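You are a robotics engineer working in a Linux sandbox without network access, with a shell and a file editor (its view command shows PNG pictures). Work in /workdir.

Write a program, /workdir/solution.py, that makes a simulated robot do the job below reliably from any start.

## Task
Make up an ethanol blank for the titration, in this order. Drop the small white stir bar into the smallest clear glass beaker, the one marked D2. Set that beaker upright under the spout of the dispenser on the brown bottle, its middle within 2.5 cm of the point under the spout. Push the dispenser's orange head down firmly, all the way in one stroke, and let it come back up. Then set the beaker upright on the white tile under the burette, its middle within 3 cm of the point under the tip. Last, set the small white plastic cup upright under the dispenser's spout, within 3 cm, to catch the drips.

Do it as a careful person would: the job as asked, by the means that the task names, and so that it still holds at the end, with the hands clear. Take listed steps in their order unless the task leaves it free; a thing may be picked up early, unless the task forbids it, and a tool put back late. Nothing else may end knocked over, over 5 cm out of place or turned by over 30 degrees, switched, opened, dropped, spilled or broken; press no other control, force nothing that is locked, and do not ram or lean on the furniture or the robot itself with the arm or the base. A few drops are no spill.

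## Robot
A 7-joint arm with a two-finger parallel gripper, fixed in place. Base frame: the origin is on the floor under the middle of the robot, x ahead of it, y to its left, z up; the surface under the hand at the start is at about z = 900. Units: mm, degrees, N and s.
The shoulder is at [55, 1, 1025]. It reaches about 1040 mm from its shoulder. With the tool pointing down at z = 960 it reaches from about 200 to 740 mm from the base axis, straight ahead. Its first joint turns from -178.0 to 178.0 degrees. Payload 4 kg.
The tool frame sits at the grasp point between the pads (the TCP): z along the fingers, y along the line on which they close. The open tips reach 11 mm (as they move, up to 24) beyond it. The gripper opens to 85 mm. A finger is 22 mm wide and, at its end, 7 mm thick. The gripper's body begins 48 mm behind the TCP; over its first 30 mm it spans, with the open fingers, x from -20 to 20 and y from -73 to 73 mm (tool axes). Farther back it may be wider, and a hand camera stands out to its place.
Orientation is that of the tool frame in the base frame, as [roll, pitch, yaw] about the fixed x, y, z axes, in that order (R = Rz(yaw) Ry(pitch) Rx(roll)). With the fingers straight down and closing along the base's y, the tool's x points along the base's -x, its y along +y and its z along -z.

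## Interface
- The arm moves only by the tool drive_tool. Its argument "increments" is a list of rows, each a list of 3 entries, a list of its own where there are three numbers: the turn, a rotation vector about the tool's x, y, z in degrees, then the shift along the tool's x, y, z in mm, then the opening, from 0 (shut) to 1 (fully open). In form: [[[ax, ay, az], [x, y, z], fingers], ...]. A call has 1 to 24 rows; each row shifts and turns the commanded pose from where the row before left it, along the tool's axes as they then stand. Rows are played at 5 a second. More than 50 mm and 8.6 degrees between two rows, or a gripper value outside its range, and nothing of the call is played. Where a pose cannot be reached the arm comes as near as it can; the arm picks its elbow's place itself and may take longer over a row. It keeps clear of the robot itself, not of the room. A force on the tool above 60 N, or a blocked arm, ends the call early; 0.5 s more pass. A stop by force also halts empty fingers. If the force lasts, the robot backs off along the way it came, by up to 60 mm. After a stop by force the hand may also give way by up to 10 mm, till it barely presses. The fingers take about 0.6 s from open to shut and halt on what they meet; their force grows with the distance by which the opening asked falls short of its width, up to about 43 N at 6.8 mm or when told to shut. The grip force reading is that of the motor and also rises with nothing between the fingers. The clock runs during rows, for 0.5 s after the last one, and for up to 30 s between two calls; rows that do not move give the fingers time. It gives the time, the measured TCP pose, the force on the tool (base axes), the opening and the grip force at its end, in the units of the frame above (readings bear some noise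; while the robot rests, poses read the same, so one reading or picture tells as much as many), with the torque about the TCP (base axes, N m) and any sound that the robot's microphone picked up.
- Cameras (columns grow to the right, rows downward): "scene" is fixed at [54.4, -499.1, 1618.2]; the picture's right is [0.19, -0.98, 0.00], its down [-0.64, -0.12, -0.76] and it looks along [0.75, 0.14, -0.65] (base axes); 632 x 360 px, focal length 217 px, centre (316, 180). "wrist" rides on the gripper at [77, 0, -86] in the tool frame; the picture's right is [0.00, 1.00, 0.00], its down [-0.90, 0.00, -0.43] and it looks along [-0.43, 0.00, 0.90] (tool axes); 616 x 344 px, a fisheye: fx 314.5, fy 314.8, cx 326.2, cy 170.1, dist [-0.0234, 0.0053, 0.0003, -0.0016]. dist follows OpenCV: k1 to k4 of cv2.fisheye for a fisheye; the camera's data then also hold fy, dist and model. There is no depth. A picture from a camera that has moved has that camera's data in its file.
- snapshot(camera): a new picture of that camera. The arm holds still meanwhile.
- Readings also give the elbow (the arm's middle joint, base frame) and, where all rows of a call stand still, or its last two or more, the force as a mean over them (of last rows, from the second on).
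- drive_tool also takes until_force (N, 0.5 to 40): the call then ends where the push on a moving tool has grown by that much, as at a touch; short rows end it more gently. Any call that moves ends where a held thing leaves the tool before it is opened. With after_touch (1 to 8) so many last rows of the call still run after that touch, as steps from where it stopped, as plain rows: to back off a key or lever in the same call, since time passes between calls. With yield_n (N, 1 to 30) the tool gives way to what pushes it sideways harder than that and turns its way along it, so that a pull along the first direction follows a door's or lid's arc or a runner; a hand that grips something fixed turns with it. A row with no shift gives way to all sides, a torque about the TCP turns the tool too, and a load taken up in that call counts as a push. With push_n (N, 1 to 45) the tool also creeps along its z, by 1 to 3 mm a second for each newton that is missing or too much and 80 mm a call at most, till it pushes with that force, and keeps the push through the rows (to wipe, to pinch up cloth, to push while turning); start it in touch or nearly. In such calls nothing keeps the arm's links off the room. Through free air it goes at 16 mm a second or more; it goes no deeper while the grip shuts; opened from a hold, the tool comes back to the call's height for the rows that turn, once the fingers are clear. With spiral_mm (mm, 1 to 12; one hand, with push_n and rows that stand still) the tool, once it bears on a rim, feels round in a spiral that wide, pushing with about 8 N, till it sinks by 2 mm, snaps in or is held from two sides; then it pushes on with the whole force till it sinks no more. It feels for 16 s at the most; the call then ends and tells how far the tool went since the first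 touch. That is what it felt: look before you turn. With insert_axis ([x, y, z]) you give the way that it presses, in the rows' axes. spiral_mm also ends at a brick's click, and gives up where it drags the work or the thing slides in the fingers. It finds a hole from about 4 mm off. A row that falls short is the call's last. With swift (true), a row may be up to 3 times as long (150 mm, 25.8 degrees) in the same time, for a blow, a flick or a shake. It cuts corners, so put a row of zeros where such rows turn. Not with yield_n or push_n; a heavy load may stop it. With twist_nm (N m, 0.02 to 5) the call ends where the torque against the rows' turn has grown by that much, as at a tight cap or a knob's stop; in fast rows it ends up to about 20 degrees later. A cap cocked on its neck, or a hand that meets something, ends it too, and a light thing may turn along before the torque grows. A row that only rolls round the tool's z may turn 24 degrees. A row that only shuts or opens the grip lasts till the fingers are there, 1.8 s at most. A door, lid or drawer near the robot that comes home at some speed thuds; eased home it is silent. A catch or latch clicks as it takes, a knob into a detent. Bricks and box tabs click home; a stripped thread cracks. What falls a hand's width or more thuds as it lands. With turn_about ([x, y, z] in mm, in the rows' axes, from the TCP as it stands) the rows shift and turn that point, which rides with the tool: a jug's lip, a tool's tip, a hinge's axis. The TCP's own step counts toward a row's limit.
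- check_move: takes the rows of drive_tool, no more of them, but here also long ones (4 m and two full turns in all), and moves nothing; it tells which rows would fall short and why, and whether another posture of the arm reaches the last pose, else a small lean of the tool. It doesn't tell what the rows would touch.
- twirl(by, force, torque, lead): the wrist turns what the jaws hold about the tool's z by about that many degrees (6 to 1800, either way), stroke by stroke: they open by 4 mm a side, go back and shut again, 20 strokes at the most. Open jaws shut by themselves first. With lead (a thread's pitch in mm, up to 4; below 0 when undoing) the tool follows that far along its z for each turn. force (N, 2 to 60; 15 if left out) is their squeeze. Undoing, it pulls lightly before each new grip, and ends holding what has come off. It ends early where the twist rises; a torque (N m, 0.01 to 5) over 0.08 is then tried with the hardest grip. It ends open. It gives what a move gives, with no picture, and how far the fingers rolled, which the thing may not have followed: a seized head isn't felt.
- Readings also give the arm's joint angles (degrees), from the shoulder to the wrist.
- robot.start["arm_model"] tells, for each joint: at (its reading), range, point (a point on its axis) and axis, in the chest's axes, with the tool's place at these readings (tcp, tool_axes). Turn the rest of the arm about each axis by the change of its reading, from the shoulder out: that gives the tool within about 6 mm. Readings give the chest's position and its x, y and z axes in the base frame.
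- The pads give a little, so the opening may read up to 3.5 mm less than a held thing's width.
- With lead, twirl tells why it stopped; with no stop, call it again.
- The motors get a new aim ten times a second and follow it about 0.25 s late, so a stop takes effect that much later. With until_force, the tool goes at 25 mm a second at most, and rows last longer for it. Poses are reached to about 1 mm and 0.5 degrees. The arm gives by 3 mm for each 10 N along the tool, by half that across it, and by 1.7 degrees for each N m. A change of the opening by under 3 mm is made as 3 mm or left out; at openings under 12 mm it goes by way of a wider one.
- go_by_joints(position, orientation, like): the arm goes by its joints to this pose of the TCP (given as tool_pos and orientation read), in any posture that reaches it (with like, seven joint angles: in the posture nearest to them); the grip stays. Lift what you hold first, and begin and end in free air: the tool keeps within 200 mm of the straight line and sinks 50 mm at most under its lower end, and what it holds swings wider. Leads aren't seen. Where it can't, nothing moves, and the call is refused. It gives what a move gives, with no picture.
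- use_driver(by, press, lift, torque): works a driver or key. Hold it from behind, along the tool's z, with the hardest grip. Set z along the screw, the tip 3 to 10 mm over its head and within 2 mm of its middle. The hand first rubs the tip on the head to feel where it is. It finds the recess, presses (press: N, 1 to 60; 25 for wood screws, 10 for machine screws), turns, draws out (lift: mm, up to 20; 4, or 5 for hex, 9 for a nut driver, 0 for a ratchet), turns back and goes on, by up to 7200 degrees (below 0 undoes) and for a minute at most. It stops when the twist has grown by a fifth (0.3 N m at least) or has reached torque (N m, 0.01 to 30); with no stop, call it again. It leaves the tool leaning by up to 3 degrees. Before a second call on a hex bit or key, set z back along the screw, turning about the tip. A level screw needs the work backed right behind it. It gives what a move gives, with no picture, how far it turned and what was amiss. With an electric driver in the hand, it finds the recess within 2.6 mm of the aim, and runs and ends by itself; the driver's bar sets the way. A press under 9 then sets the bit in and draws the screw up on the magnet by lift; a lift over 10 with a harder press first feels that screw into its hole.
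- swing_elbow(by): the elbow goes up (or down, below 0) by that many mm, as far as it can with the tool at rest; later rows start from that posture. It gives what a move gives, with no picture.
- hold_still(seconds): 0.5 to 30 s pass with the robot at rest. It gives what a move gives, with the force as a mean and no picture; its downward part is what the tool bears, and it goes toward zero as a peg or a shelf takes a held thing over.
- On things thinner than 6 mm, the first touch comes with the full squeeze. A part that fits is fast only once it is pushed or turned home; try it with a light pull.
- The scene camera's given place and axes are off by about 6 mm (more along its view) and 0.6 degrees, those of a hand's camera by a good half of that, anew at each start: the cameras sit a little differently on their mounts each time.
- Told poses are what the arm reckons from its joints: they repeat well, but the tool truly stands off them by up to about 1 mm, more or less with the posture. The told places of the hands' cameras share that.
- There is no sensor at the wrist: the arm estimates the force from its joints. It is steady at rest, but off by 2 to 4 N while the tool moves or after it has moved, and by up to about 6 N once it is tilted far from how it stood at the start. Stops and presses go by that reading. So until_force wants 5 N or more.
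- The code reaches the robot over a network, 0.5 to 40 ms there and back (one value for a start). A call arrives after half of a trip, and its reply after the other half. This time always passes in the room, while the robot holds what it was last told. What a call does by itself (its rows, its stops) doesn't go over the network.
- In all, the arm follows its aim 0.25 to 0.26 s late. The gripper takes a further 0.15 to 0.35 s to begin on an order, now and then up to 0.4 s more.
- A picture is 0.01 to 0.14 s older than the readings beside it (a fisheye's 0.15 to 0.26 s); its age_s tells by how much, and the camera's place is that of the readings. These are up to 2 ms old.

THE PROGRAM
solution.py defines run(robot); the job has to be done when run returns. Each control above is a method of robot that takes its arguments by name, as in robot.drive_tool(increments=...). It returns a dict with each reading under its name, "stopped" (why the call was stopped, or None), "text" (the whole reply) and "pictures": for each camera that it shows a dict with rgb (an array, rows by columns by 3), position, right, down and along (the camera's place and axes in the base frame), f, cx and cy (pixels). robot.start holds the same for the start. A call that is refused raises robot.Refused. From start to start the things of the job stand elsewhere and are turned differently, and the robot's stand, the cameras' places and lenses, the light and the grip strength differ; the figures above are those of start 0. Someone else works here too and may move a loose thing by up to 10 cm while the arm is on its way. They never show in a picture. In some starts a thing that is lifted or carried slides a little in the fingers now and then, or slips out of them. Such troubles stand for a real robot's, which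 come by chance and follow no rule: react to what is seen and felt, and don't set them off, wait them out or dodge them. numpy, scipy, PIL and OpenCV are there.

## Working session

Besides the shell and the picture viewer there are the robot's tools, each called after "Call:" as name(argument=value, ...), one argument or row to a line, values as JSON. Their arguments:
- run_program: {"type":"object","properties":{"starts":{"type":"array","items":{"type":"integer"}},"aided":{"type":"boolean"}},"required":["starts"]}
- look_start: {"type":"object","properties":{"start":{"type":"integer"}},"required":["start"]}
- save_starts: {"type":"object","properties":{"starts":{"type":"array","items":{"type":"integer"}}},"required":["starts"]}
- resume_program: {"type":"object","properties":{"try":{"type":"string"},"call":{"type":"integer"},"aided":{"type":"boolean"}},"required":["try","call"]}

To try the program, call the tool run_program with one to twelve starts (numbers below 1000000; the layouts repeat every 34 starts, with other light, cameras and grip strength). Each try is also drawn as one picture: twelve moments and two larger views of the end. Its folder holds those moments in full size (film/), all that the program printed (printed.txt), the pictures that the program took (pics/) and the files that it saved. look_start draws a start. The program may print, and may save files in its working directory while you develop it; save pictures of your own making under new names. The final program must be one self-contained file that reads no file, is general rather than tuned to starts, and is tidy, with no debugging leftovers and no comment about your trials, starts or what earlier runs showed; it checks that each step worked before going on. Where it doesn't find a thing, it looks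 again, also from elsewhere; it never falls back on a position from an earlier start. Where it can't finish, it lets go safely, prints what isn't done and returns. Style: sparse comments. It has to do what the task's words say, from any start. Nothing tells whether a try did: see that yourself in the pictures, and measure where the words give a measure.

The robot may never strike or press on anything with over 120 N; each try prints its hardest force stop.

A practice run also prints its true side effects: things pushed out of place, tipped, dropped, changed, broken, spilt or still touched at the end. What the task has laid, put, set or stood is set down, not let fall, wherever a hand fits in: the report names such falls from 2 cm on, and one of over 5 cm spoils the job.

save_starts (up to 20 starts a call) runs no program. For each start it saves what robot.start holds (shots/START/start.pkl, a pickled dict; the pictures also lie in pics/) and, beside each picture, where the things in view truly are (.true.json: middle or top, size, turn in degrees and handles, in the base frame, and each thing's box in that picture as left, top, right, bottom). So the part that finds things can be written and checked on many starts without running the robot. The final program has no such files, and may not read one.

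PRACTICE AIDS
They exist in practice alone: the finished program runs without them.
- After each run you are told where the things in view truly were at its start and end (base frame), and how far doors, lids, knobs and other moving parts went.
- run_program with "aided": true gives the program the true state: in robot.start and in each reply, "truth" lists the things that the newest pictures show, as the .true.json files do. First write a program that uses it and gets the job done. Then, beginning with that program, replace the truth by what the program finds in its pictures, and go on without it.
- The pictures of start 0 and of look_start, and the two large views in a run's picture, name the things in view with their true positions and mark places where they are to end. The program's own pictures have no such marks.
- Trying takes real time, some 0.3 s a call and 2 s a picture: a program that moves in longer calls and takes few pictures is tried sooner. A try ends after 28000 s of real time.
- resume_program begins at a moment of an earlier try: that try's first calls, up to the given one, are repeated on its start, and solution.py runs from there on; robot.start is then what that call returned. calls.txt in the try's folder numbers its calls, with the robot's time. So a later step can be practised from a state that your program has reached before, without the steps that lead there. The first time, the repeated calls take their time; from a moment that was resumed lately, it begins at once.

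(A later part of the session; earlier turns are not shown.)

View /workdir/dev/layout.png

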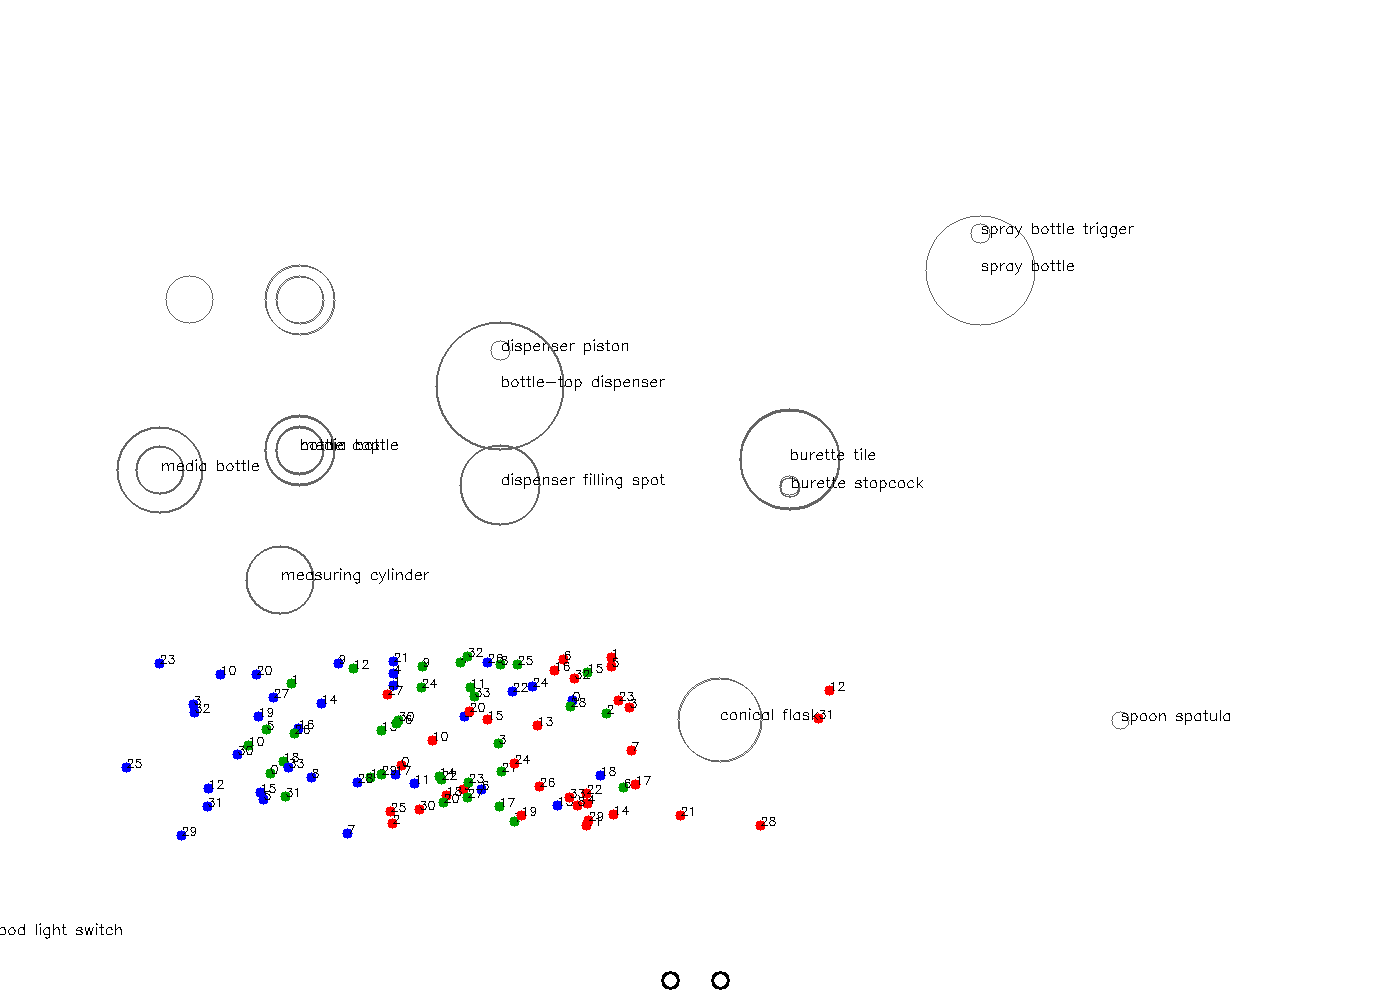

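View /workdir/dev/sheet_wrist_0.png

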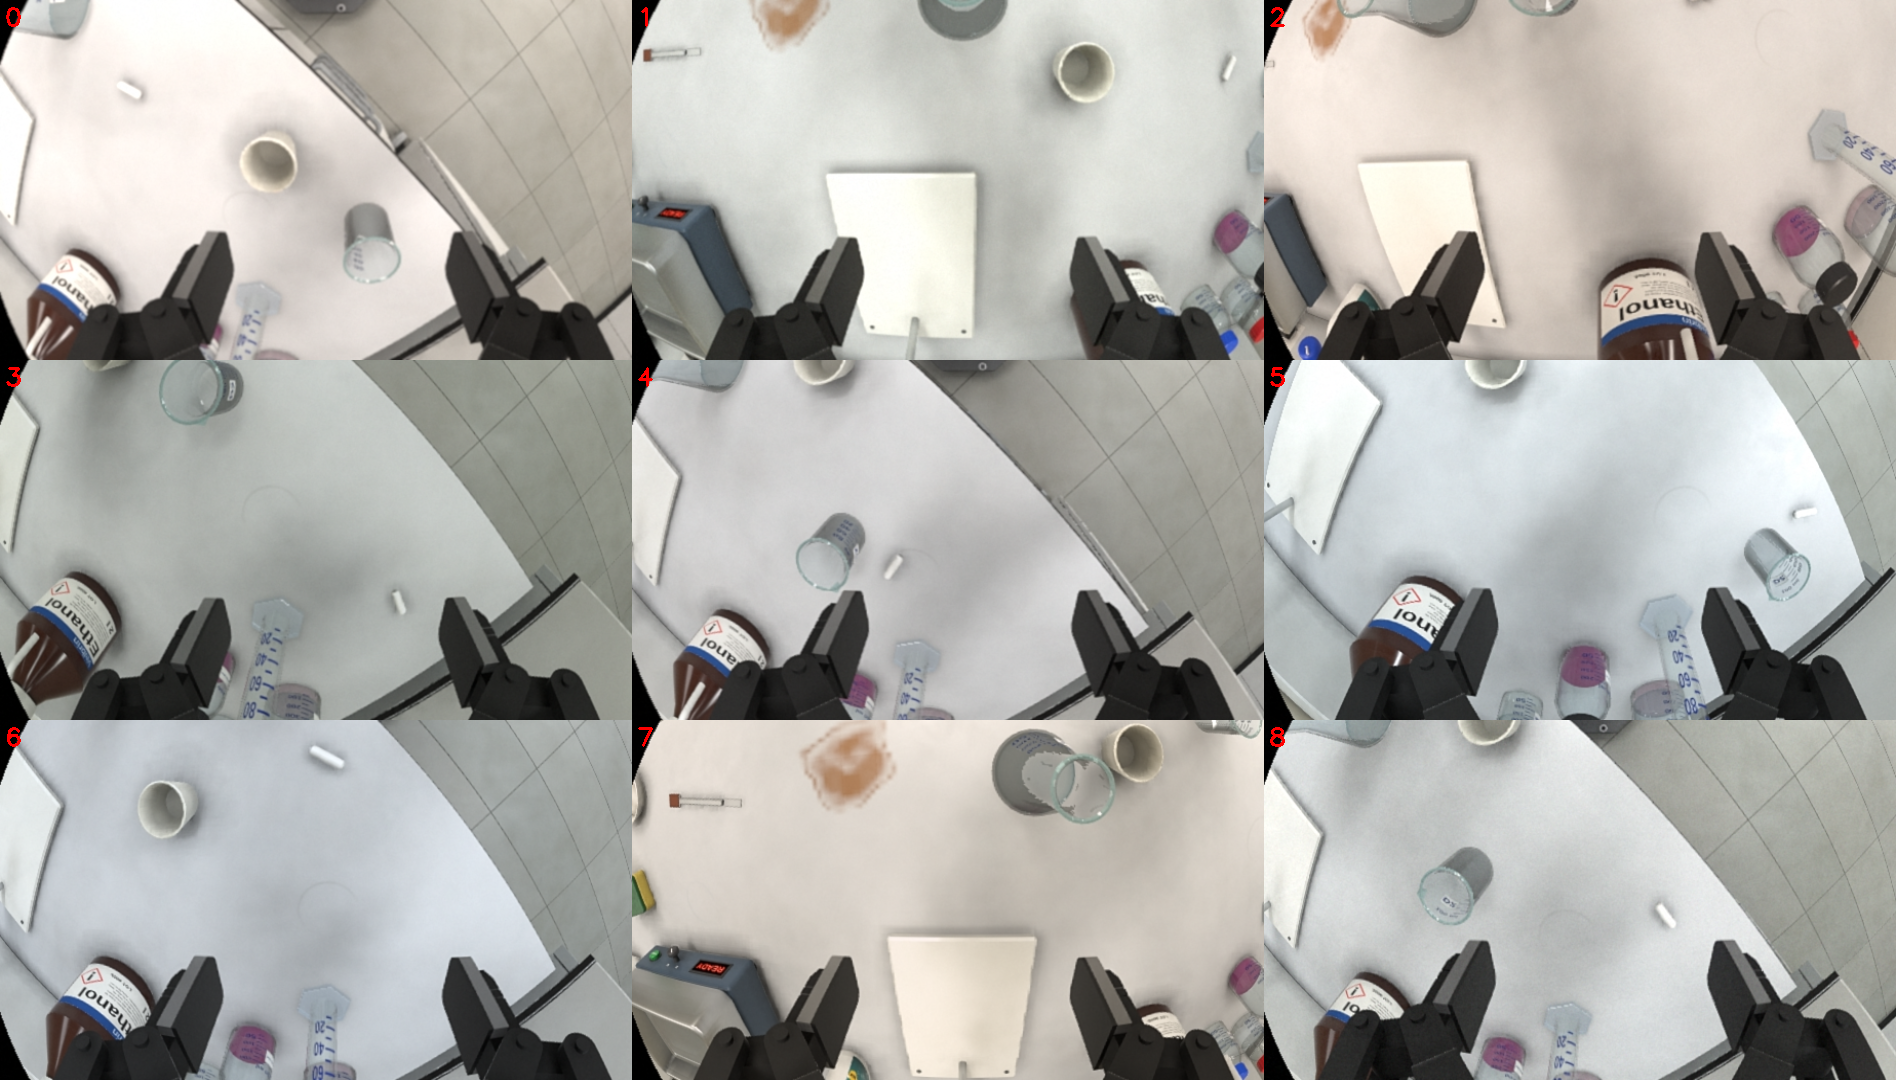

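```bash
cd /workdir; cat > dev/lib0.py <<'E'
import numpy as np, cv2, pickle
from scipy.spatial.transform import Rotation as Rot

def pose_of(r):
    return np.array(r["tool_pos"], float), Rot.from_euler("xyz", r["orientation"], degrees=True).as_matrix()

def aim(az, tilt):
    """camera on the far side; fingers lean by tilt towards azimuth az"""
    a, t = np.radians([az, tilt])
    h = np.array([np.cos(a), np.sin(a), 0]); up = np.array([0, 0, 1.])
    z = h*np.sin(t) - up*np.cos(t); x = h*np.cos(t) + up*np.sin(t)
    return np.column_stack([x, np.cross(z, x), z])

class Arm:
    def __init__(s, robot):
        s.robot = robot; s.r = robot.start; s.grip = 1.0
    def rows(s, p1, R1, step=40, turn=8):
        p, R = pose_of(s.r)
        rv = Rot.from_matrix(R.T @ R1).as_rotvec()
        n = int(max(1, np.ceil(np.linalg.norm(p1-p)/step), np.ceil(np.degrees(np.linalg.norm(rv))/turn)))
        out = []
        for i in range(n):
            Ri = R @ Rot.from_rotvec(rv*i/n).as_matrix()
            out.append([np.degrees(rv/n).tolist(), (Ri.T @ ((p1-p)/n)).tolist(), s.grip])
        return out
    def go(s, p1, R1=None, step=40, **k):
        p1 = np.array(p1, float)
        if R1 is None: R1 = pose_of(s.r)[1]
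        rows = s.rows(p1, R1, step)
        for i in range(0, len(rows), 24):
            s.r = s.robot.drive_tool(increments=rows[i:i+24], **k)
            if s.r["stopped"]: break
        p, R = pose_of(s.r)
        print("go", p1.round(), "err", (p-p1).round(1), np.degrees(Rot.from_matrix(R.T@R1).magnitude()).round(1), s.r["stopped"], s.r["joint angles"], s.r["contact_force"], s.r["opening"], s.r["time_s"], list(s.r.get("pictures", {})))
        return s.r
    def joints(s, p, R, like):
        s.r = s.robot.go_by_joints(position=list(map(float,p)), orientation=Rot.from_matrix(R).as_euler("xyz", degrees=True).tolist(), like=like)
        print(s.r["text"])
    def fingers(s, g, n=1):
        s.grip = g
        s.r = s.robot.drive_tool(increments=[[[0,0,0],[0,0,0],g]]*n)
        print("fingers", g, s.r["opening"], s.r["grip_force"], s.r["tool_pos"], s.r["stopped"])
    def snap(s, cam="wrist"):
        r = s.robot.snapshot(camera=cam)
        return r["pictures"][cam]

def bench(truth):
    T = {t["name"]: t for t in truth}
    o = np.array(T["dispenser piston"]["centre"][:2]); a = T["burette tile"]["yaw"] + 90
    c, s = np.cos(np.radians(a)), np.sin(np.radians(a))
    return (lambda u, v, z: np.array([o[0]+c*u-s*v, o[1]+s*u+c*v, z])), a, T
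E
cat > dev/ex1.py <<'E'
def run(robot):
    print(type(robot.start["truth"]), str(robot.start["truth"])[:300])
    tr = robot.start["truth"]
    B, a, T = bench(tr["things"] if isinstance(tr, dict) else tr)
    arm = Arm(robot)
    arm.go([340, 0, 1200])
    print(arm.r["text"])
    arm.joints([340, 0, 1200], aim(0, 0), [0, 0, 0, 90, 0, 90, 0])
    arm.snap(); arm.snap("scene")
    arm.go([340, 0, 1200], aim(a, 0))
    for u, v, z, az, t in [(-380, 200, 1150, 0, 15), (-380, 0, 1150, 0, 15), (-330, -200, 1170, 0, 30), (-280, -290, 1120, 0, 70), (-260, -150, 1080, -45, 80), (-260, -120, 1080, 45, 80), (-260, 0, 1100, 0, 80)]:
        arm.go(B(u, v, z), aim(a+az, t))
        arm.snap(); arm.snap("scene")
E
cat dev/lib0.py dev/ex1.py > solution.py
```

```text
(no output)
```

Call:
run_program(
  starts=[2],
  aided=true,
)

```text
start 2: the program ran to its end; ended at 29 s after 26 calls; force stops 0; side effects: none; picture: runs/004_start2/film.png
truly, at the start (base frame, mm): stir bar middle [364.0, 206.0, 905.0], turned -63.0 degrees; beaker middle [367.0, 64.0, 936.0], turned 97.0 degrees; dispenser filling spot top [595.0, 170.0, 900.0], turned -90.0 degrees; dispenser piston middle [730.0, 170.0, 1207.0], slid to -0.0 (shut 0.0, open 25.0); burette tile top [620.0, -120.0, 912.0], turned -90.0 degrees; sample cup middle [257.0, 278.0, 923.0], turned -93.0 degrees; burette stopcock middle [593.0, -120.0, 1137.0], turned to -0.0 degrees (shut 0.0, open 90.0); conical flask middle [360.0, -50.0, 970.0], turned -90.0 degrees; bottle-top dispenser middle [694.0, 170.0, 1030.0], turned -90.0 degrees; bottle cap middle [630.0, 370.0, 1021.0], turned -90.0 degrees; measuring cylinder middle [500.0, 390.0, 1000.0], turned -90.0 degrees; media bottle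 middle [630.0, 370.0, 965.0], turned -90.0 degrees; bottle cap middle [780.0, 370.0, 1021.0], turned -90.0 degrees; bottle cap middle [610.0, 510.0, 1059.0], turned -90.0 degrees; media bottle middle [780.0, 370.0, 965.0], turned -90.0 degrees
truly, at the end (base frame, mm): stir bar middle [364.0, 206.0, 905.0], turned -63.0 degrees; beaker middle [367.0, 64.0, 936.0], turned 97.0 degrees; dispenser filling spot top [595.0, 170.0, 900.0], turned -90.0 degrees; dispenser piston middle [730.0, 170.0, 1207.0], slid to -0.0 (shut 0.0, open 25.0); sample cup middle [257.0, 278.0, 923.0], turned -93.0 degrees; conical flask middle [360.0, -50.0, 970.0], turned -90.0 degrees; burette stopcock middle [593.0, -120.0, 1137.0], turned to -0.0 degrees (shut 0.0, open 90.0); bottle-top dispenser middle [694.0, 170.0, 1030.0], turned -90.0 degrees; measuring cylinder middle [500.0, 390.0, 1000.0], turned -90.0 degrees; bottle cap middle [630.0, 370.0, 1021.0], turned -90.0 degrees; media bottle middle [630.0, 370.0, 965.0], turned -90.0 degrees; bottle cap middle [780.0, 370.0, 1021.0], turned -90.0 degrees
truly, parts that move: dispenser piston slides from 0 (shut) to 25 (open) mm: -0 at the start, -0 to -0 on the way, -0 at the end; burette stopcock turns from 0 (shut) to 90 (open) degrees: -0 at the start, -0 to -0 on the way, -0 at the end; spray bottle trigger turns from 0 (shut) to 20 (open) degrees: -0 at the start, -0 to -0 on the way, -0 at the end
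<class 'list'> [{'name': 'stir bar', 'centre': [364.0, 206.0, 905.0], 'size': [35.0, 10.0, 10.0], 'yaw': -63.0, 'tilt': 0, 'foot_top_z': [900.0, 910.0]}, {'name': 'beaker', 'centre': [367.0, 64.0, 936.0], 'size': [56.0, 53.0, 72.0], 'yaw': 97.0, 'tilt': 0, 'foot_top_z': [900.0, 972.0]}, {'name': 'dispenser filling
go [ 340.    0. 1200.] err [ 0.4 -0.1 -0.7] 0.1 None [-93.6, 10.5, -107.5, 80.5, 10.3, 102.5, 168.1] [-1.1, -0.9, -1.0] 85.2 2.8 []
time_s: 2.8
tool_pos: [340.4, -0.1, 1199.3]
orientation: [180.0, 0.0, 180.0]
contact_force: [-1.1, -0.9, -1.0]
ft_torque: [0.06, -0.17, -0.03]
opening: 85.2
grip_force: 0.0
joint angles: [-93.6, 10.5, -107.5, 80.5, 10.3, 102.5, 168.1]
elbow: [42.0, -69.9, 1439.8]
joints allow a turn about the tool's z of: [350.0, -40.0]
chest position: [0.1, 0.2, 1024.9]
chest axes: [[1.0, 0.0, 0.0], [0.0, 1.0, 0.0], [0.0, 0.0, 1.0]]
time_s: 11.9
tool_pos: [340.1, 0.2, 1200.2]
orientation: [-180.0, 0.1, 0.0]
contact_force: [-0.3, -0.7, -1.0]
ft_torque: [0.01, -0.04, -0.09]
opening: 85.2
grip_force: 0.0
joint angles: [-4.4, -3.5, -3.8, 81.6, -0.3, 102.1, 0.7]
elbow: [32.9, -3.0, 1445.1]
chest position: [0.1, 0.2, 1024.9]
chest axes: [[1.0, 0.0, 0.0], [0.0, 1.0, 0.0], [0.0, 0.0, 1.0]]
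go [ 340.    0. 1200.] err [0.1 0.2 0.2] 0.1 None [-4.4, -3.5, -3.8, 81.6, -0.3, 102.1, 0.7] [-0.3, -0.8, -1.0] 85.2 12.7 []
go [ 350.  370. 1150.] err [-0.5  0.1 -0.4] 0.3 None [39.9, 18.1, -30.7, 70.2, 23.1, 88.8, -68.5] [0.8, 0.5, 0.1] 85.2 15.2 []
go [ 350.  170. 1150.] err [ 1.1 -0.8 -0.4] 0.5 None [16.8, -6.3, -18.5, 95.0, 6.8, 78.2, -36.1] [-1.7, -1.4, -1.7] 85.2 17.2 []
go [ 400.  -30. 1170.] err [ 0.   0.7 -0.2] 0.5 None [9.6, -18.2, 12.0, 105.4, 2.3, 62.8, 2.7] [-0.9, -1.5, -0.6] 85.2 19.0 []
go [ 450. -120. 1120.] err [-0.3  0.1  1.1] 0.5 None [38.1, -33.7, 55.0, 144.6, 3.9, -11.0, 25.7] [-0.4, -1.0, 1.7] 85.2 20.9 []
go [ 470.   20. 1080.] err [ -20.2 -138.8   40. ] 45.1 None [37.2, -32.7, 54.0, 145.0, 3.2, -11.8, 25.2] [-2.2, -2.2, 1.0] 85.2 21.7 []
go [ 470.   50. 1080.] err [-0.3  0.   1.6] 0.2 None [-37.1, 18.4, 4.4, 138.8, 89.9, -80.9, -23.1] [-0.1, 0.6, 1.4] 85.2 27.6 []
go [ 470.  170. 1100.] err [  -0.3 -103.4  -16.5] 39.1 None [-45.0, 15.4, -10.4, 145.0, 79.1, -73.0, -19.3] [-1.1, -2.3, 0.5] 85.2 28.6 []
```

```bash
cd /workdir; ls runs/004_start2 runs/004_start2/*/; cat runs/004_start2/calls.txt | cut -c1-200; cat > dev/mont.py <<'E'
import sys,cv2,numpy as np
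def mont(files,out,cols=3,scale=1.0):
    ims=[]
    for f in files:
        im=cv2.imread(f); im=cv2.resize(im,(int(632*scale),int(360*scale)),interpolation=cv2.INTER_CUBIC)
        cv2.putText(im,f.split('/')[-1][:-4],(5,18),0,0.6,(0,0,255),2); ims.append(im)
    while len(ims)%cols: ims.append(np.zeros_like(ims[0]))
    cv2.imwrite(out,np.vstack([np.hstack(ims[i:i+cols]) for i in range(0,len(ims),cols)]))
if __name__=='__main__':
    mont(sys.argv[3:],'dev/m.png',int(sys.argv[1]),float(sys.argv[2]))
E
python3 dev/mont.py 3 1 $(ls runs/004_start2/pics/*wrist.png); cp dev/m.png dev/m1.png;  python3 dev/mont.py 3 1 $(ls runs/004_start2/pics/*scene.png)
```

```text
runs/004_start2:
calls.txt
film
film.png
pics
printed.txt
solution.py

runs/004_start2/film/:
00_0s.png
01_12s.png
02_12s.png
03_15s.png
04_17s.png
05_19s.png
06_21s.png
07_22s.png
08_28s.png
09_28s.png
10_29s.png
11_29s.png

runs/004_start2/pics/:
000_scene.json
000_scene.png
000_wrist.json
000_wrist.png
004_wrist.json
004_wrist.png
005_scene.json
005_scene.png
008_wrist.json
008_wrist.png
009_scene.json
009_scene.png
011_wrist.json
011_wrist.png
012_scene.json
012_scene.png
014_wrist.json
014_wrist.png
015_scene.json
015_scene.png
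017_wrist.json
017_wrist.png
018_scene.json
018_scene.png
020_wrist.json
020_wrist.png
021_scene.json
021_scene.png
024_wrist.json
024_wrist.png
025_scene.json
025_scene.png
027_wrist.json
027_wrist.png
028_scene.json
028_scene.png
1 2.8 s drive_tool
2 11.9 s go_by_joints
3 11.9 s snapshot
4 12.0 s snapshot
5 12.7 s drive_tool
6 15.2 s drive_tool
7 15.3 s snapshot
8 15.3 s snapshot
9 17.2 s drive_tool
10 17.2 s snapshot
11 17.2 s snapshot
12 19.0 s drive_tool
13 19.0 s snapshot
14 19.0 s snapshot
15 20.9 s drive_tool
16 20.9 s snapshot
17 21.0 s snapshot
18 21.7 s drive_tool
19 21.7 s snapshot
20 21.8 s snapshot
21 27.6 s drive_tool
22 27.6 s snapshot
23 27.6 s snapshot
24 28.6 s drive_tool
25 28.6 s snapshot
26 28.7 s snapshot
```

View /workdir/dev/m1.png

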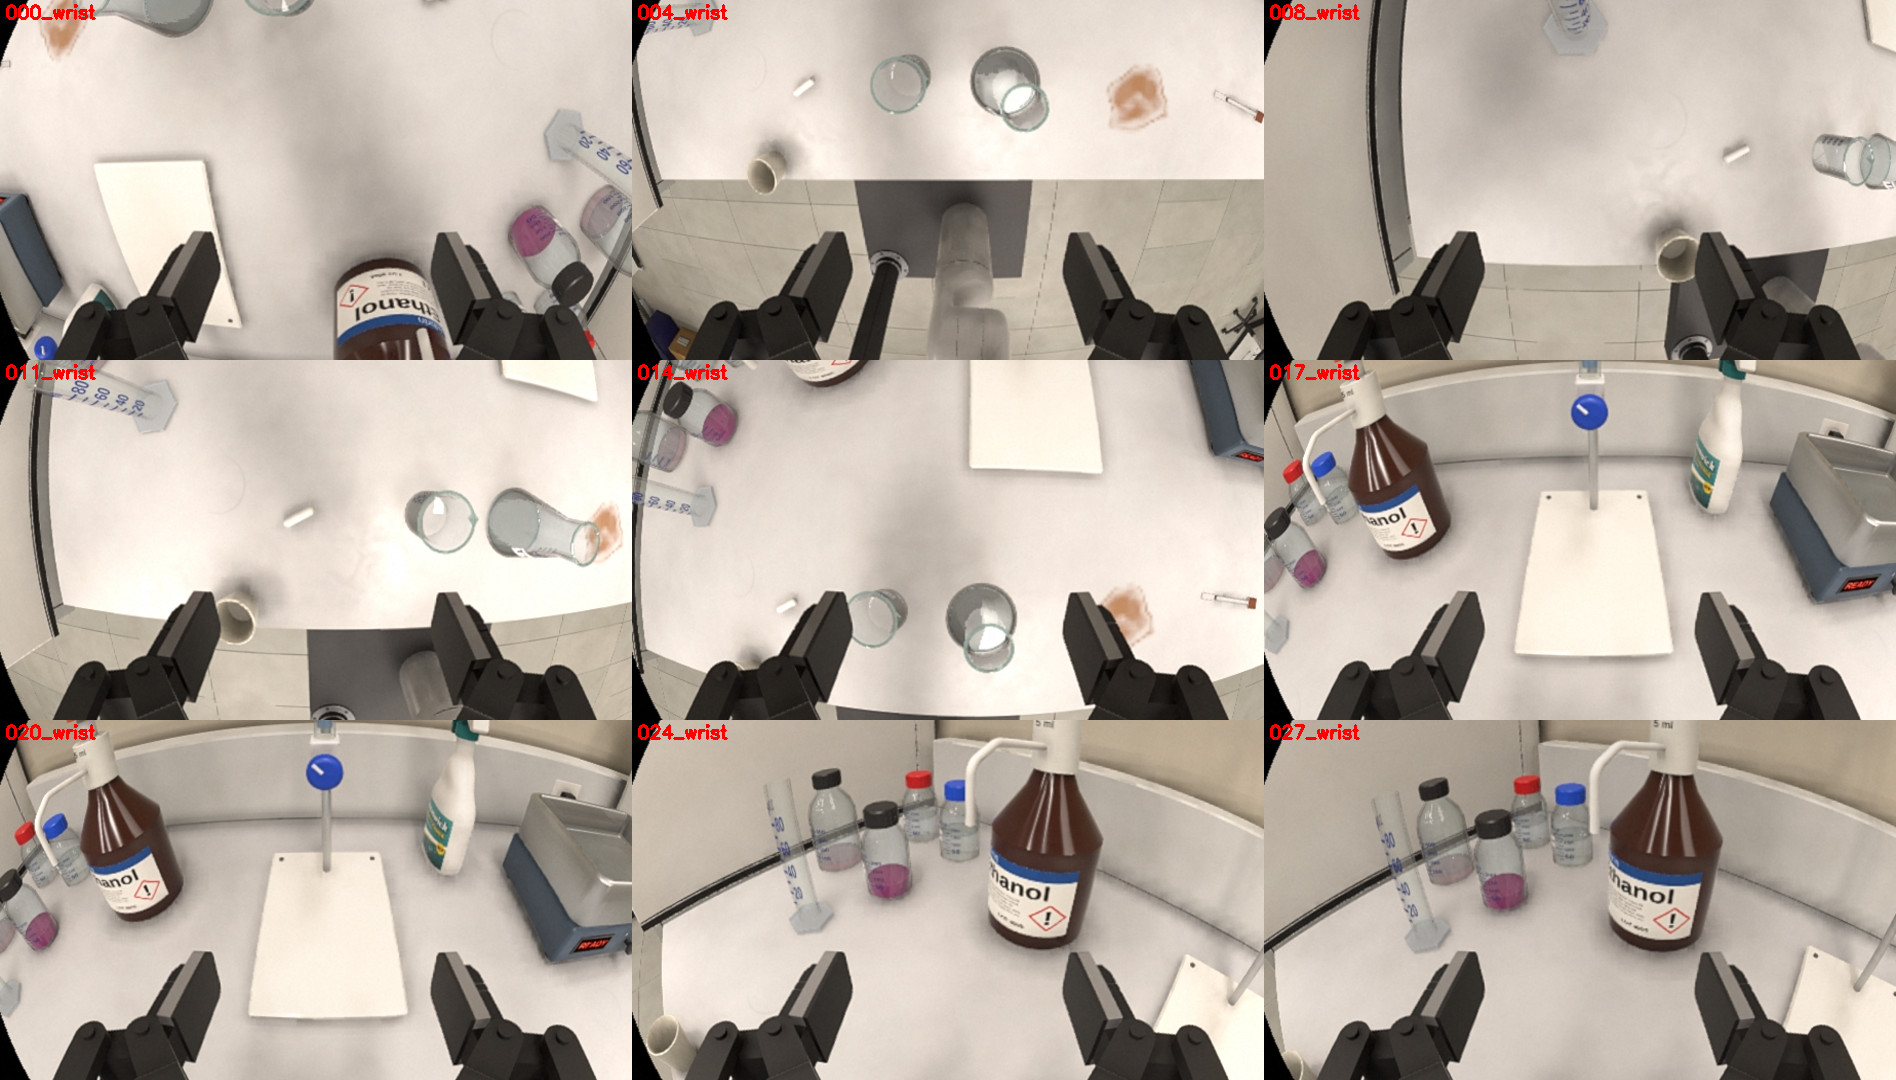

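View /workdir/dev/m.png

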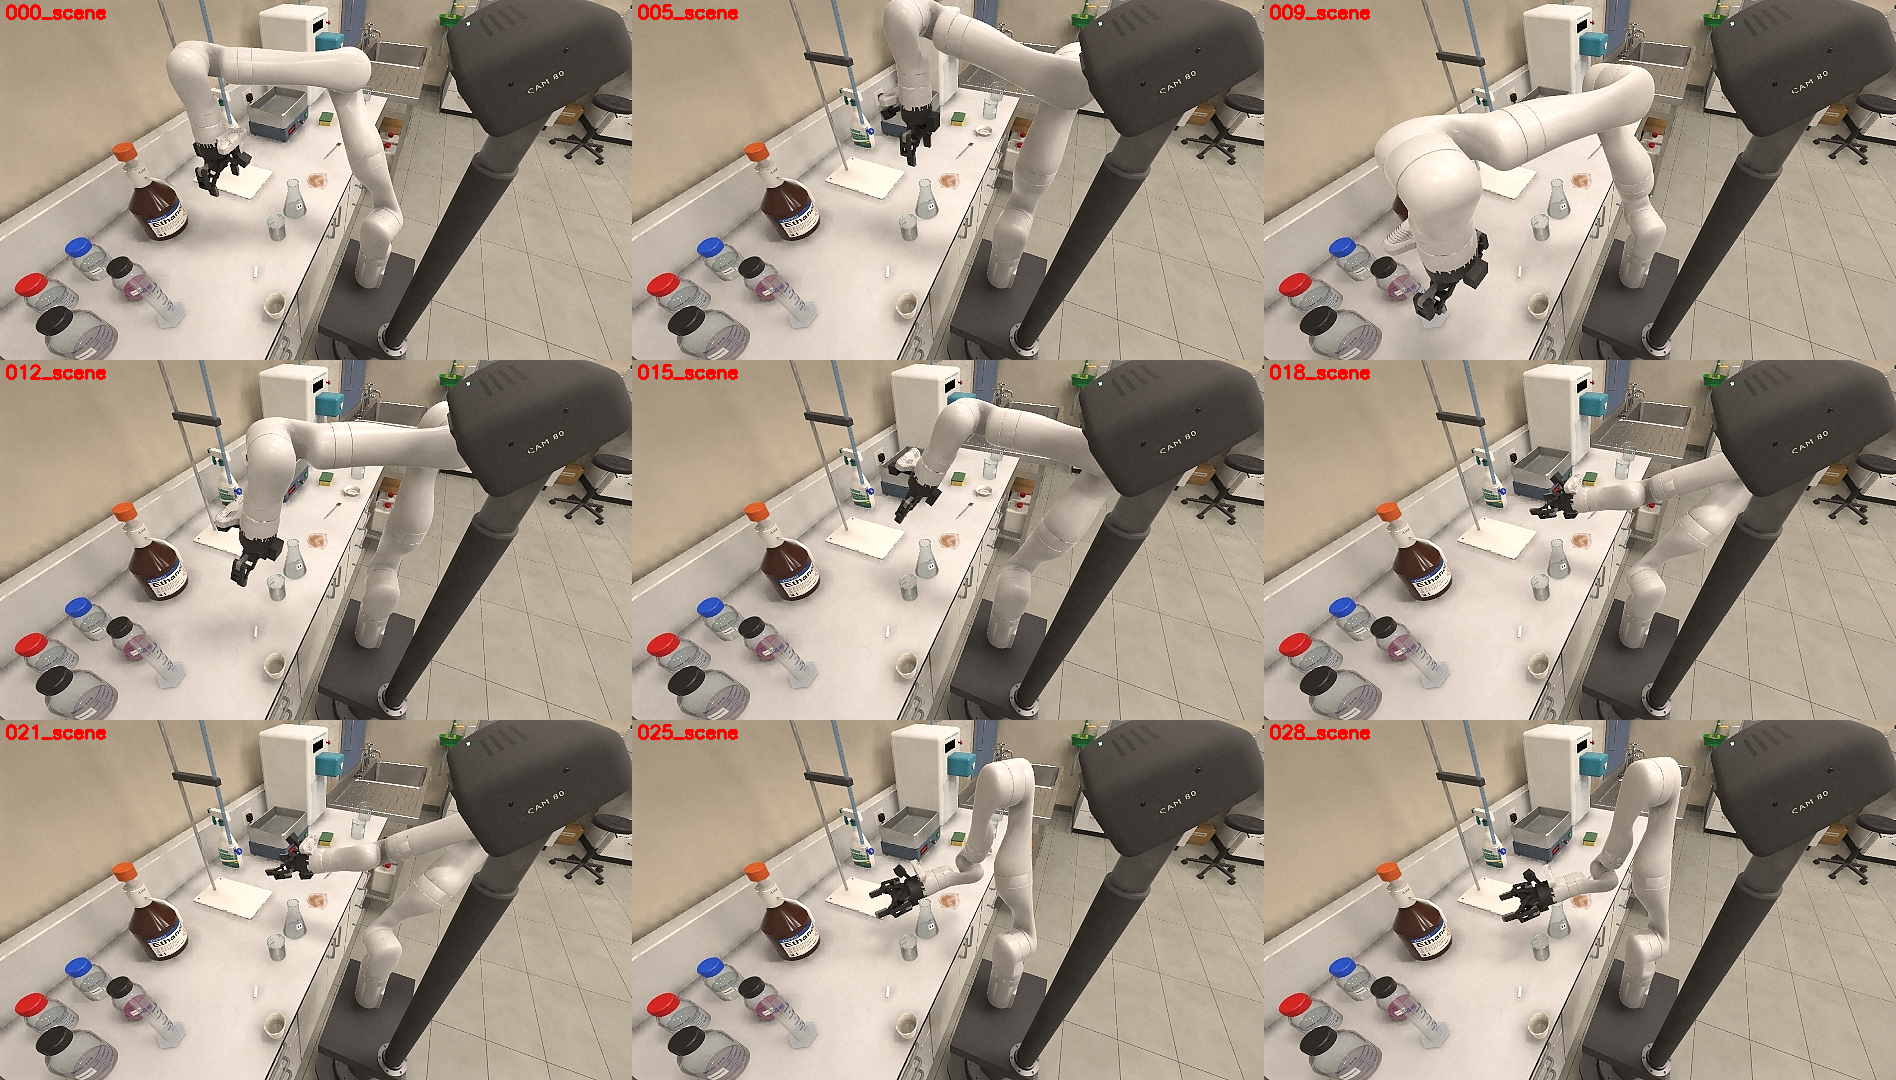

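```bash
cd /workdir; cat > dev/cam.py <<'E'
import json,cv2,numpy as np
def load(f):
    d=json.load(open(f[:-4]+'.json')); d={k:(np.array(v) if isinstance(v,list) else v) for k,v in d.items()}
    d['rgb']=cv2.imread(f)[:,:,::-1].copy(); return d
def proj(c,P):
    P=np.asarray(P,float)-c['position']; x,y,z=P@c['right'],P@c['down'],P@c['along']
    if 'dist' in c:
        r=np.hypot(x,y)+1e-9; t=np.arctan2(r,z); k=c['dist']; td=t*(1+k[0]*t**2+k[1]*t**4+k[2]*t**6+k[3]*t**8)
        return np.stack([c['cx']+c['f']*td*x/r,c['cy']+c['fy']*td*y/r],-1)
    return np.stack([c['cx']+c['f']*x/z,c['cy']+c['f']*y/z],-1)
def ray(c,uv):
    uv=np.asarray(uv,float)
    x=(uv[...,0]-c['cx'])/c['f']; y=(uv[...,1]-c['cy'])/c.get('fy',c['f'])
    if 'dist' in c:
        td=np.hypot(x,y)+1e-9; t=td.copy(); k=c['dist']
        for _ in range(8): t=td/(1+k[0]*t**2+k[1]*t**4+k[2]*t**6+k[3]*t**8)
        x,y,z=np.sin(t)*x/td,np.sin(t)*y/td,np.cos(t)
    else: z=np.ones_like(x)
    d=x[...,None]*c['right']+y[...,None]*c['down']+z[...,None]*c['along']
    return d/np.linalg.norm(d,axis=-1,keepdims=True)
def hit(c,uv,z):
    d=ray(c,uv); return c['position']+d*((z-c['position'][2])/d[...,2])[...,None]
E
cat > dev/t1.py <<'E'
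import sys; sys.path.insert(0,'dev')
from cam import *
def crop(f,pts,box,S=5):
    c=load(f); im=cv2.resize(c['rgb'][:,:,::-1],None,fx=S,fy=S,interpolation=cv2.INTER_CUBIC)
    for p in pts:
        u=(proj(c,p)+0.5)*S; cv2.circle(im,tuple(u.astype(int)),2,(0,0,255),-1); cv2.putText(im,str(int(p[2])),(int(u[0])+25,int(u[1])),0,0.4,(0,0,255))
    x,y,w,h=box; return im[y*S:(y+h)*S,x*S:(x+w)*S]
a=crop('runs/004_start2/pics/024_wrist.png',[(595,170,z) for z in range(900,1200,20)],(310,0,160,200),4)
b=crop('runs/004_start2/pics/017_wrist.png',[(620,-120,z) for z in range(920,1200,20)],(260,0,140,200),4)
cv2.imwrite('dev/m.png',np.hstack([a,b]))
import pickle
ims=[]
for s in [0,4,6,8]:
    T={t['name']:t for t in json.load(open(f'shots/{s}/pics/000_scene.true.json'))['things']}
    x,y,_=T['burette tile']['top']; c=load(f'shots/{s}/pics/000_scene.png'); u=proj(c,(x,y,1100)).astype(int)
    ims.append(crop(f'shots/{s}/pics/000_scene.png',[(x,y,z) for z in (912,1000,1050,1100,1150,1200)],(u[0]-30,u[1]-40,60,80),7))
cv2.imwrite('dev/m1.png',np.hstack(ims))
E
python3 dev/t1.py
```

```text
(no output)
```

View /workdir/dev/m.png

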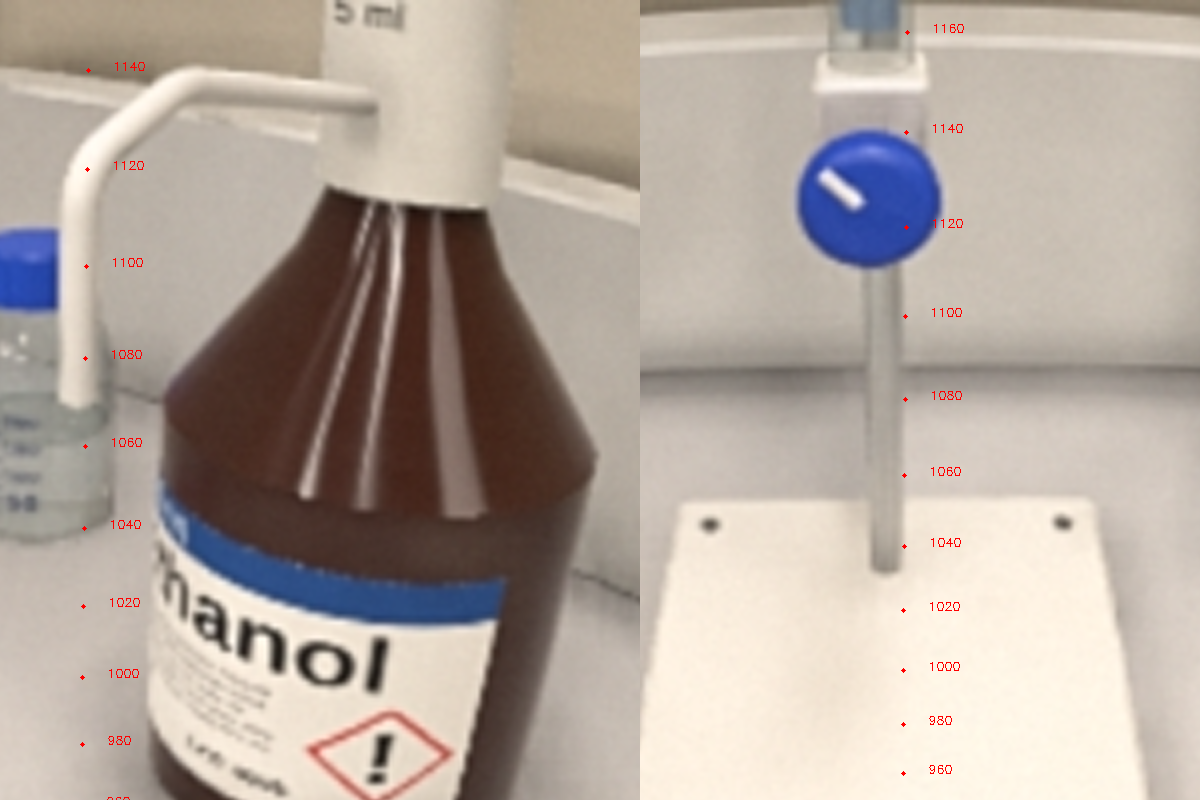

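View /workdir/dev/m1.png

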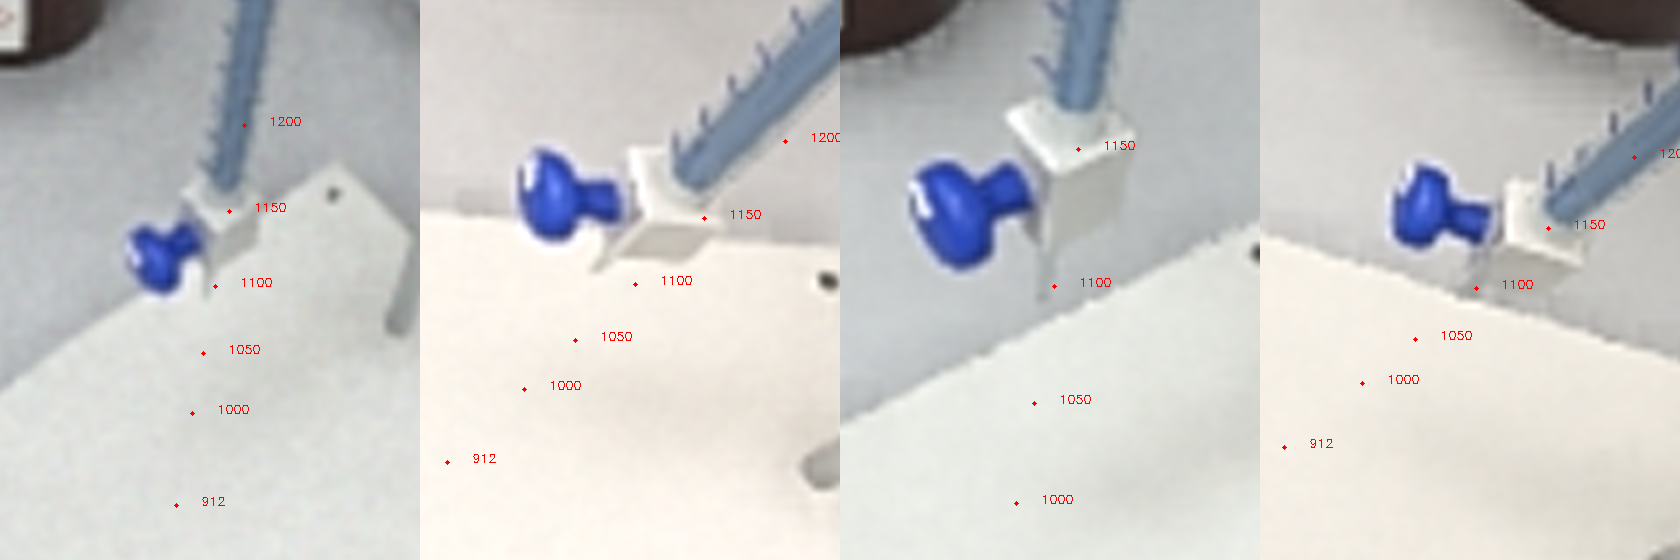

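```bash
cd /workdir; cat > dev/ex2.py <<'E'
def run(robot):
    B, a, T = bench(robot.start["truth"])
    arm = Arm(robot)
    arm.go([320, 0, 1200])
    arm.joints([320, 0, 1200], aim(0, 0), [0, 0, 0, 90, 0, 90, 0])
    P=[300,300,1330]
    arm.go([320,100,1300], aim(30, 20))
    arm.go(P, aim(50, 30)); arm.snap("scene")
    arm.fingers(0.6); arm.snap("scene")
    arm.fingers(0.0); arm.snap("scene"); arm.snap()
    R=aim(50,30)@Rot.from_euler("z",90,degrees=True).as_matrix()
    arm.go(P, R); arm.snap("scene")
    arm.fingers(0.15); arm.snap("scene"); arm.snap()
    arm.fingers(0.6); arm.snap("scene"); arm.snap()
    arm.fingers(1.0); arm.snap("scene"); arm.snap()
    R=aim(50,30)@Rot.from_euler("z",-80,degrees=True).as_matrix()
    arm.go(P, aim(50,30)); arm.go(P, R); arm.snap("scene")
    arm.go([320,100,1300], aim(30, 20))
    arm.go([400,100,1150], aim(0, 0))
    # feel the bench with the tips and with the camera
    spot=B(-230,-60,0)
    for g in (1.0,0.6,0.3,0.0):
        arm.fingers(g,3)
        arm.go([spot[0],spot[1],1050], aim(-90,0))
        arm.go([spot[0],spot[1],945], aim(-90,0))
        arm.go([spot[0],spot[1],900], step=3, until_force=6)
        arm.go([spot[0],spot[1],1050])
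    spot=B(-200,-120,0)
    for t in (40,50,60):
        arm.go([spot[0],spot[1],1050], aim(90,-t) if False else aim(-90+180,-t)) if False else None
    arm.go([spot[0],spot[1],1080], aim(0,0))
    arm.go([spot[0],spot[1],1080], aim(90,0))
    for t in (40,50,60):
        arm.go([spot[0],spot[1],1040], aim(90,-t))
        arm.go([spot[0],spot[1],1000])
        arm.go([spot[0],spot[1],900], step=5, until_force=6)
        arm.snap("scene")
        arm.go([spot[0],spot[1],1040])
E
cat dev/lib0.py dev/ex2.py > solution.py
```

```text
(no output)
```

Call:
run_program(
  starts=[2],
  aided=true,
)

```text
start 2: the program ran to its end; ended at 94 s after 63 calls; force stops 0; side effects: none; picture: runs/005_start2/film.png
truly, at the start (base frame, mm): stir bar middle [364.0, 206.0, 905.0], turned -63.0 degrees; beaker middle [367.0, 64.0, 936.0], turned 97.0 degrees; dispenser filling spot top [595.0, 170.0, 900.0], turned -90.0 degrees; dispenser piston middle [730.0, 170.0, 1207.0], slid to -0.0 (shut 0.0, open 25.0); burette tile top [620.0, -120.0, 912.0], turned -90.0 degrees; sample cup middle [257.0, 278.0, 923.0], turned -93.0 degrees; burette stopcock middle [593.0, -120.0, 1137.0], turned to -0.0 degrees (shut 0.0, open 90.0); conical flask middle [360.0, -50.0, 970.0], turned -90.0 degrees; bottle-top dispenser middle [694.0, 170.0, 1030.0], turned -90.0 degrees; bottle cap middle [630.0, 370.0, 1021.0], turned -90.0 degrees; measuring cylinder middle [500.0, 390.0, 1000.0], turned -90.0 degrees; media bottle middle [630.0, 370.0, 965.0], turned -90.0 degrees; bottle cap middle [780.0, 370.0, 1021.0], turned -90.0 degrees; bottle cap middle [610.0, 510.0, 1059.0], turned -90.0 degrees; media bottle middle [780.0, 370.0, 965.0], turned -90.0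 degrees
truly, at the end (base frame, mm): stir bar middle [364.0, 206.0, 905.0], turned -63.0 degrees; beaker middle [367.0, 64.0, 936.0], turned 97.0 degrees; dispenser filling spot top [595.0, 170.0, 900.0], turned -90.0 degrees; dispenser piston middle [730.0, 170.0, 1207.0], slid to -0.0 (shut 0.0, open 25.0); burette tile top [620.0, -120.0, 912.0], turned -90.0 degrees; sample cup middle [257.0, 278.0, 923.0], turned -93.0 degrees; burette stopcock middle [593.0, -120.0, 1137.0], turned to -0.0 degrees (shut 0.0, open 90.0); conical flask middle [360.0, -50.0, 970.0], turned -90.0 degrees; bottle-top dispenser middle [694.0, 170.0, 1030.0], turned -90.0 degrees; bottle cap middle [630.0, 370.0, 1021.0], turned -90.0 degrees; media bottle middle [630.0, 370.0, 965.0], turned -90.0 degrees; measuring cylinder middle [500.0, 390.0, 1000.0], turned -90.0 degrees; bottle cap middle [780.0, 370.0, 1021.0], turned -90.0 degrees; media bottle middle [780.0, 370.0, 965.0], turned -90.0 degrees
truly, parts that move: dispenser piston slides from 0 (shut) to 25 (open) mm: -0 at the start, -0 to -0 on the way, -0 at the end; burette stopcock turns from 0 (shut) to 90 (open) degrees: -0 at the start, -0 to -0 on the way, -0 at the end; titration top drawer slides from 0 (shut) to 380 (open) mm: 0 at the start, 0 to 0 on the way, 0 at the end; titration second drawer slides from 0 (shut) to 380 (open) mm: 0 at the start, 0 to 0 on the way, 0 at the end
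 changed by as much as was asked; the commanded pose now lies on the row's line, as far along as the tool got [29.8, 27.4, 23.3, 96.2, -12.3, 59.0, -92.5] [-1.0, -1.1, 1.8] 0.0 65.5 []
go [ 500.  110. 1050.] err [-0.2 -1.4  0.7] 0.1 None [30.7, 20.6, 24.9, 81.6, -8.6, 79.7, -95.7] [-0.9, -1.5, -1.8] 0.0 66.9 []
go [ 530.   50. 1080.] err [ 0.5  0.  -1.8] 0.3 None [10.8, 22.3, 8.1, 72.6, -3.4, 85.4, -3.0] [-1.8, 0.2, -0.4] 0.0 69.8 []
go [ 530.   50. 1080.] err [ 0.2 -0.2 -0.4] 0.3 None [-0.4, 22.8, -10.1, 72.0, 4.0, 85.5, 80.5] [-0.4, -0.4, 1.1] 0.0 72.7 []
go [ 530.   50. 1040.] err [ 0.2 -0.3  0.1] 0.2 None [25.9, 33.8, -3.2, 74.3, 36.1, 93.4, 56.1] [-1.3, -2.2, 1.3] 0.0 74.4 []
go [ 530.   50. 1000.] err [-0.6  0.9 -1. ] 0.1 None [26.1, 35.9, -3.2, 78.6, 36.2, 88.5, 52.3] [-1.3, -1.5, 0.6] 0.0 75.4 []
go [530.  50. 900.] err [-0.6  1.3 25.6] 0.1 stopped in row 17: the force on the tool changed by as much as was asked; the commanded pose now lies on the row's line, as far along as the tool got [27.0, 40.8, -1.5, 84.2, 36.1, 79.3, 46.8] [-2.9, -1.2, 0.3] 0.0 79.4 []
go [ 530.   50. 1040.] err [ 0.7 -1.3  0.5] 0.3 None [26.4, 33.6, -2.0, 74.4, 35.4, 92.9, 56.7] [-1.2, -1.6, -3.0] 0.0 80.5 []
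go [ 530.   50. 1040.] err [-0.4  0.3 -0.6] 0.3 None [31.5, 38.0, 0.2, 74.1, 41.3, 97.2, 53.2] [-2.7, -1.7, -0.6] 0.0 81.5 []
go [ 530.   50. 1000.] err [-0.2  0.5  0.5] 0.1 None [31.5, 40.4, 0.2, 77.4, 41.1, 93.1, 49.4] [-1.0, -2.2, 1.2] 0.0 82.2 []
go [530.  50. 900.] err [-0.3  0.3 24.1] 0.1 stopped in row 18: the force on the tool changed by as much as was asked; the commanded pose now lies on the row's line, as far along as the tool got [31.4, 46.1, 0.1, 82.0, 41.1, 85.2, 42.7] [-3.5, -0.6, -0.8] 0.0 86.3 []
go [ 530.   50. 1040.] err [ 0.5 -0.1  0.3] 0.3 None [31.2, 37.8, 0.0, 74.0, 41.3, 97.2, 53.4] [-0.1, -3.4, -1.1] 0.0 87.5 []
go [ 530.   50. 1040.] err [-0.5  0.2 -0.1] 0.6 None [35.4, 43.0, 2.6, 73.2, 46.2, 101.9, 50.4] [-1.9, -2.0, -0.7] 0.0 88.4 []
go [ 530.   50. 1000.] err [ 0.5 -0.6  0.2] 0.1 None [35.2, 45.9, 2.5, 75.8, 45.6, 98.3, 46.4] [-2.8, -1.1, -0.9] 0.0 89.2 []
go [530.  50. 900.] err [-0.3  0.7 33.8] 0.3 stopped in row 16: the force on the tool changed by as much as was asked; the commanded pose now lies on the row's line, as far along as the tool got [35.1, 51.1, 2.1, 78.7, 44.8, 92.5, 40.5] [-0.8, -2.3, -0.3] 0.0 92.8 []
go [ 530.   50. 1040.] err [0.2 0.5 0.8] 0.1 None [35.3, 43.0, 2.5, 73.0, 46.2, 101.9, 50.6] [-1.8, -3.7, 0.9] 0.0 94.1 []
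```

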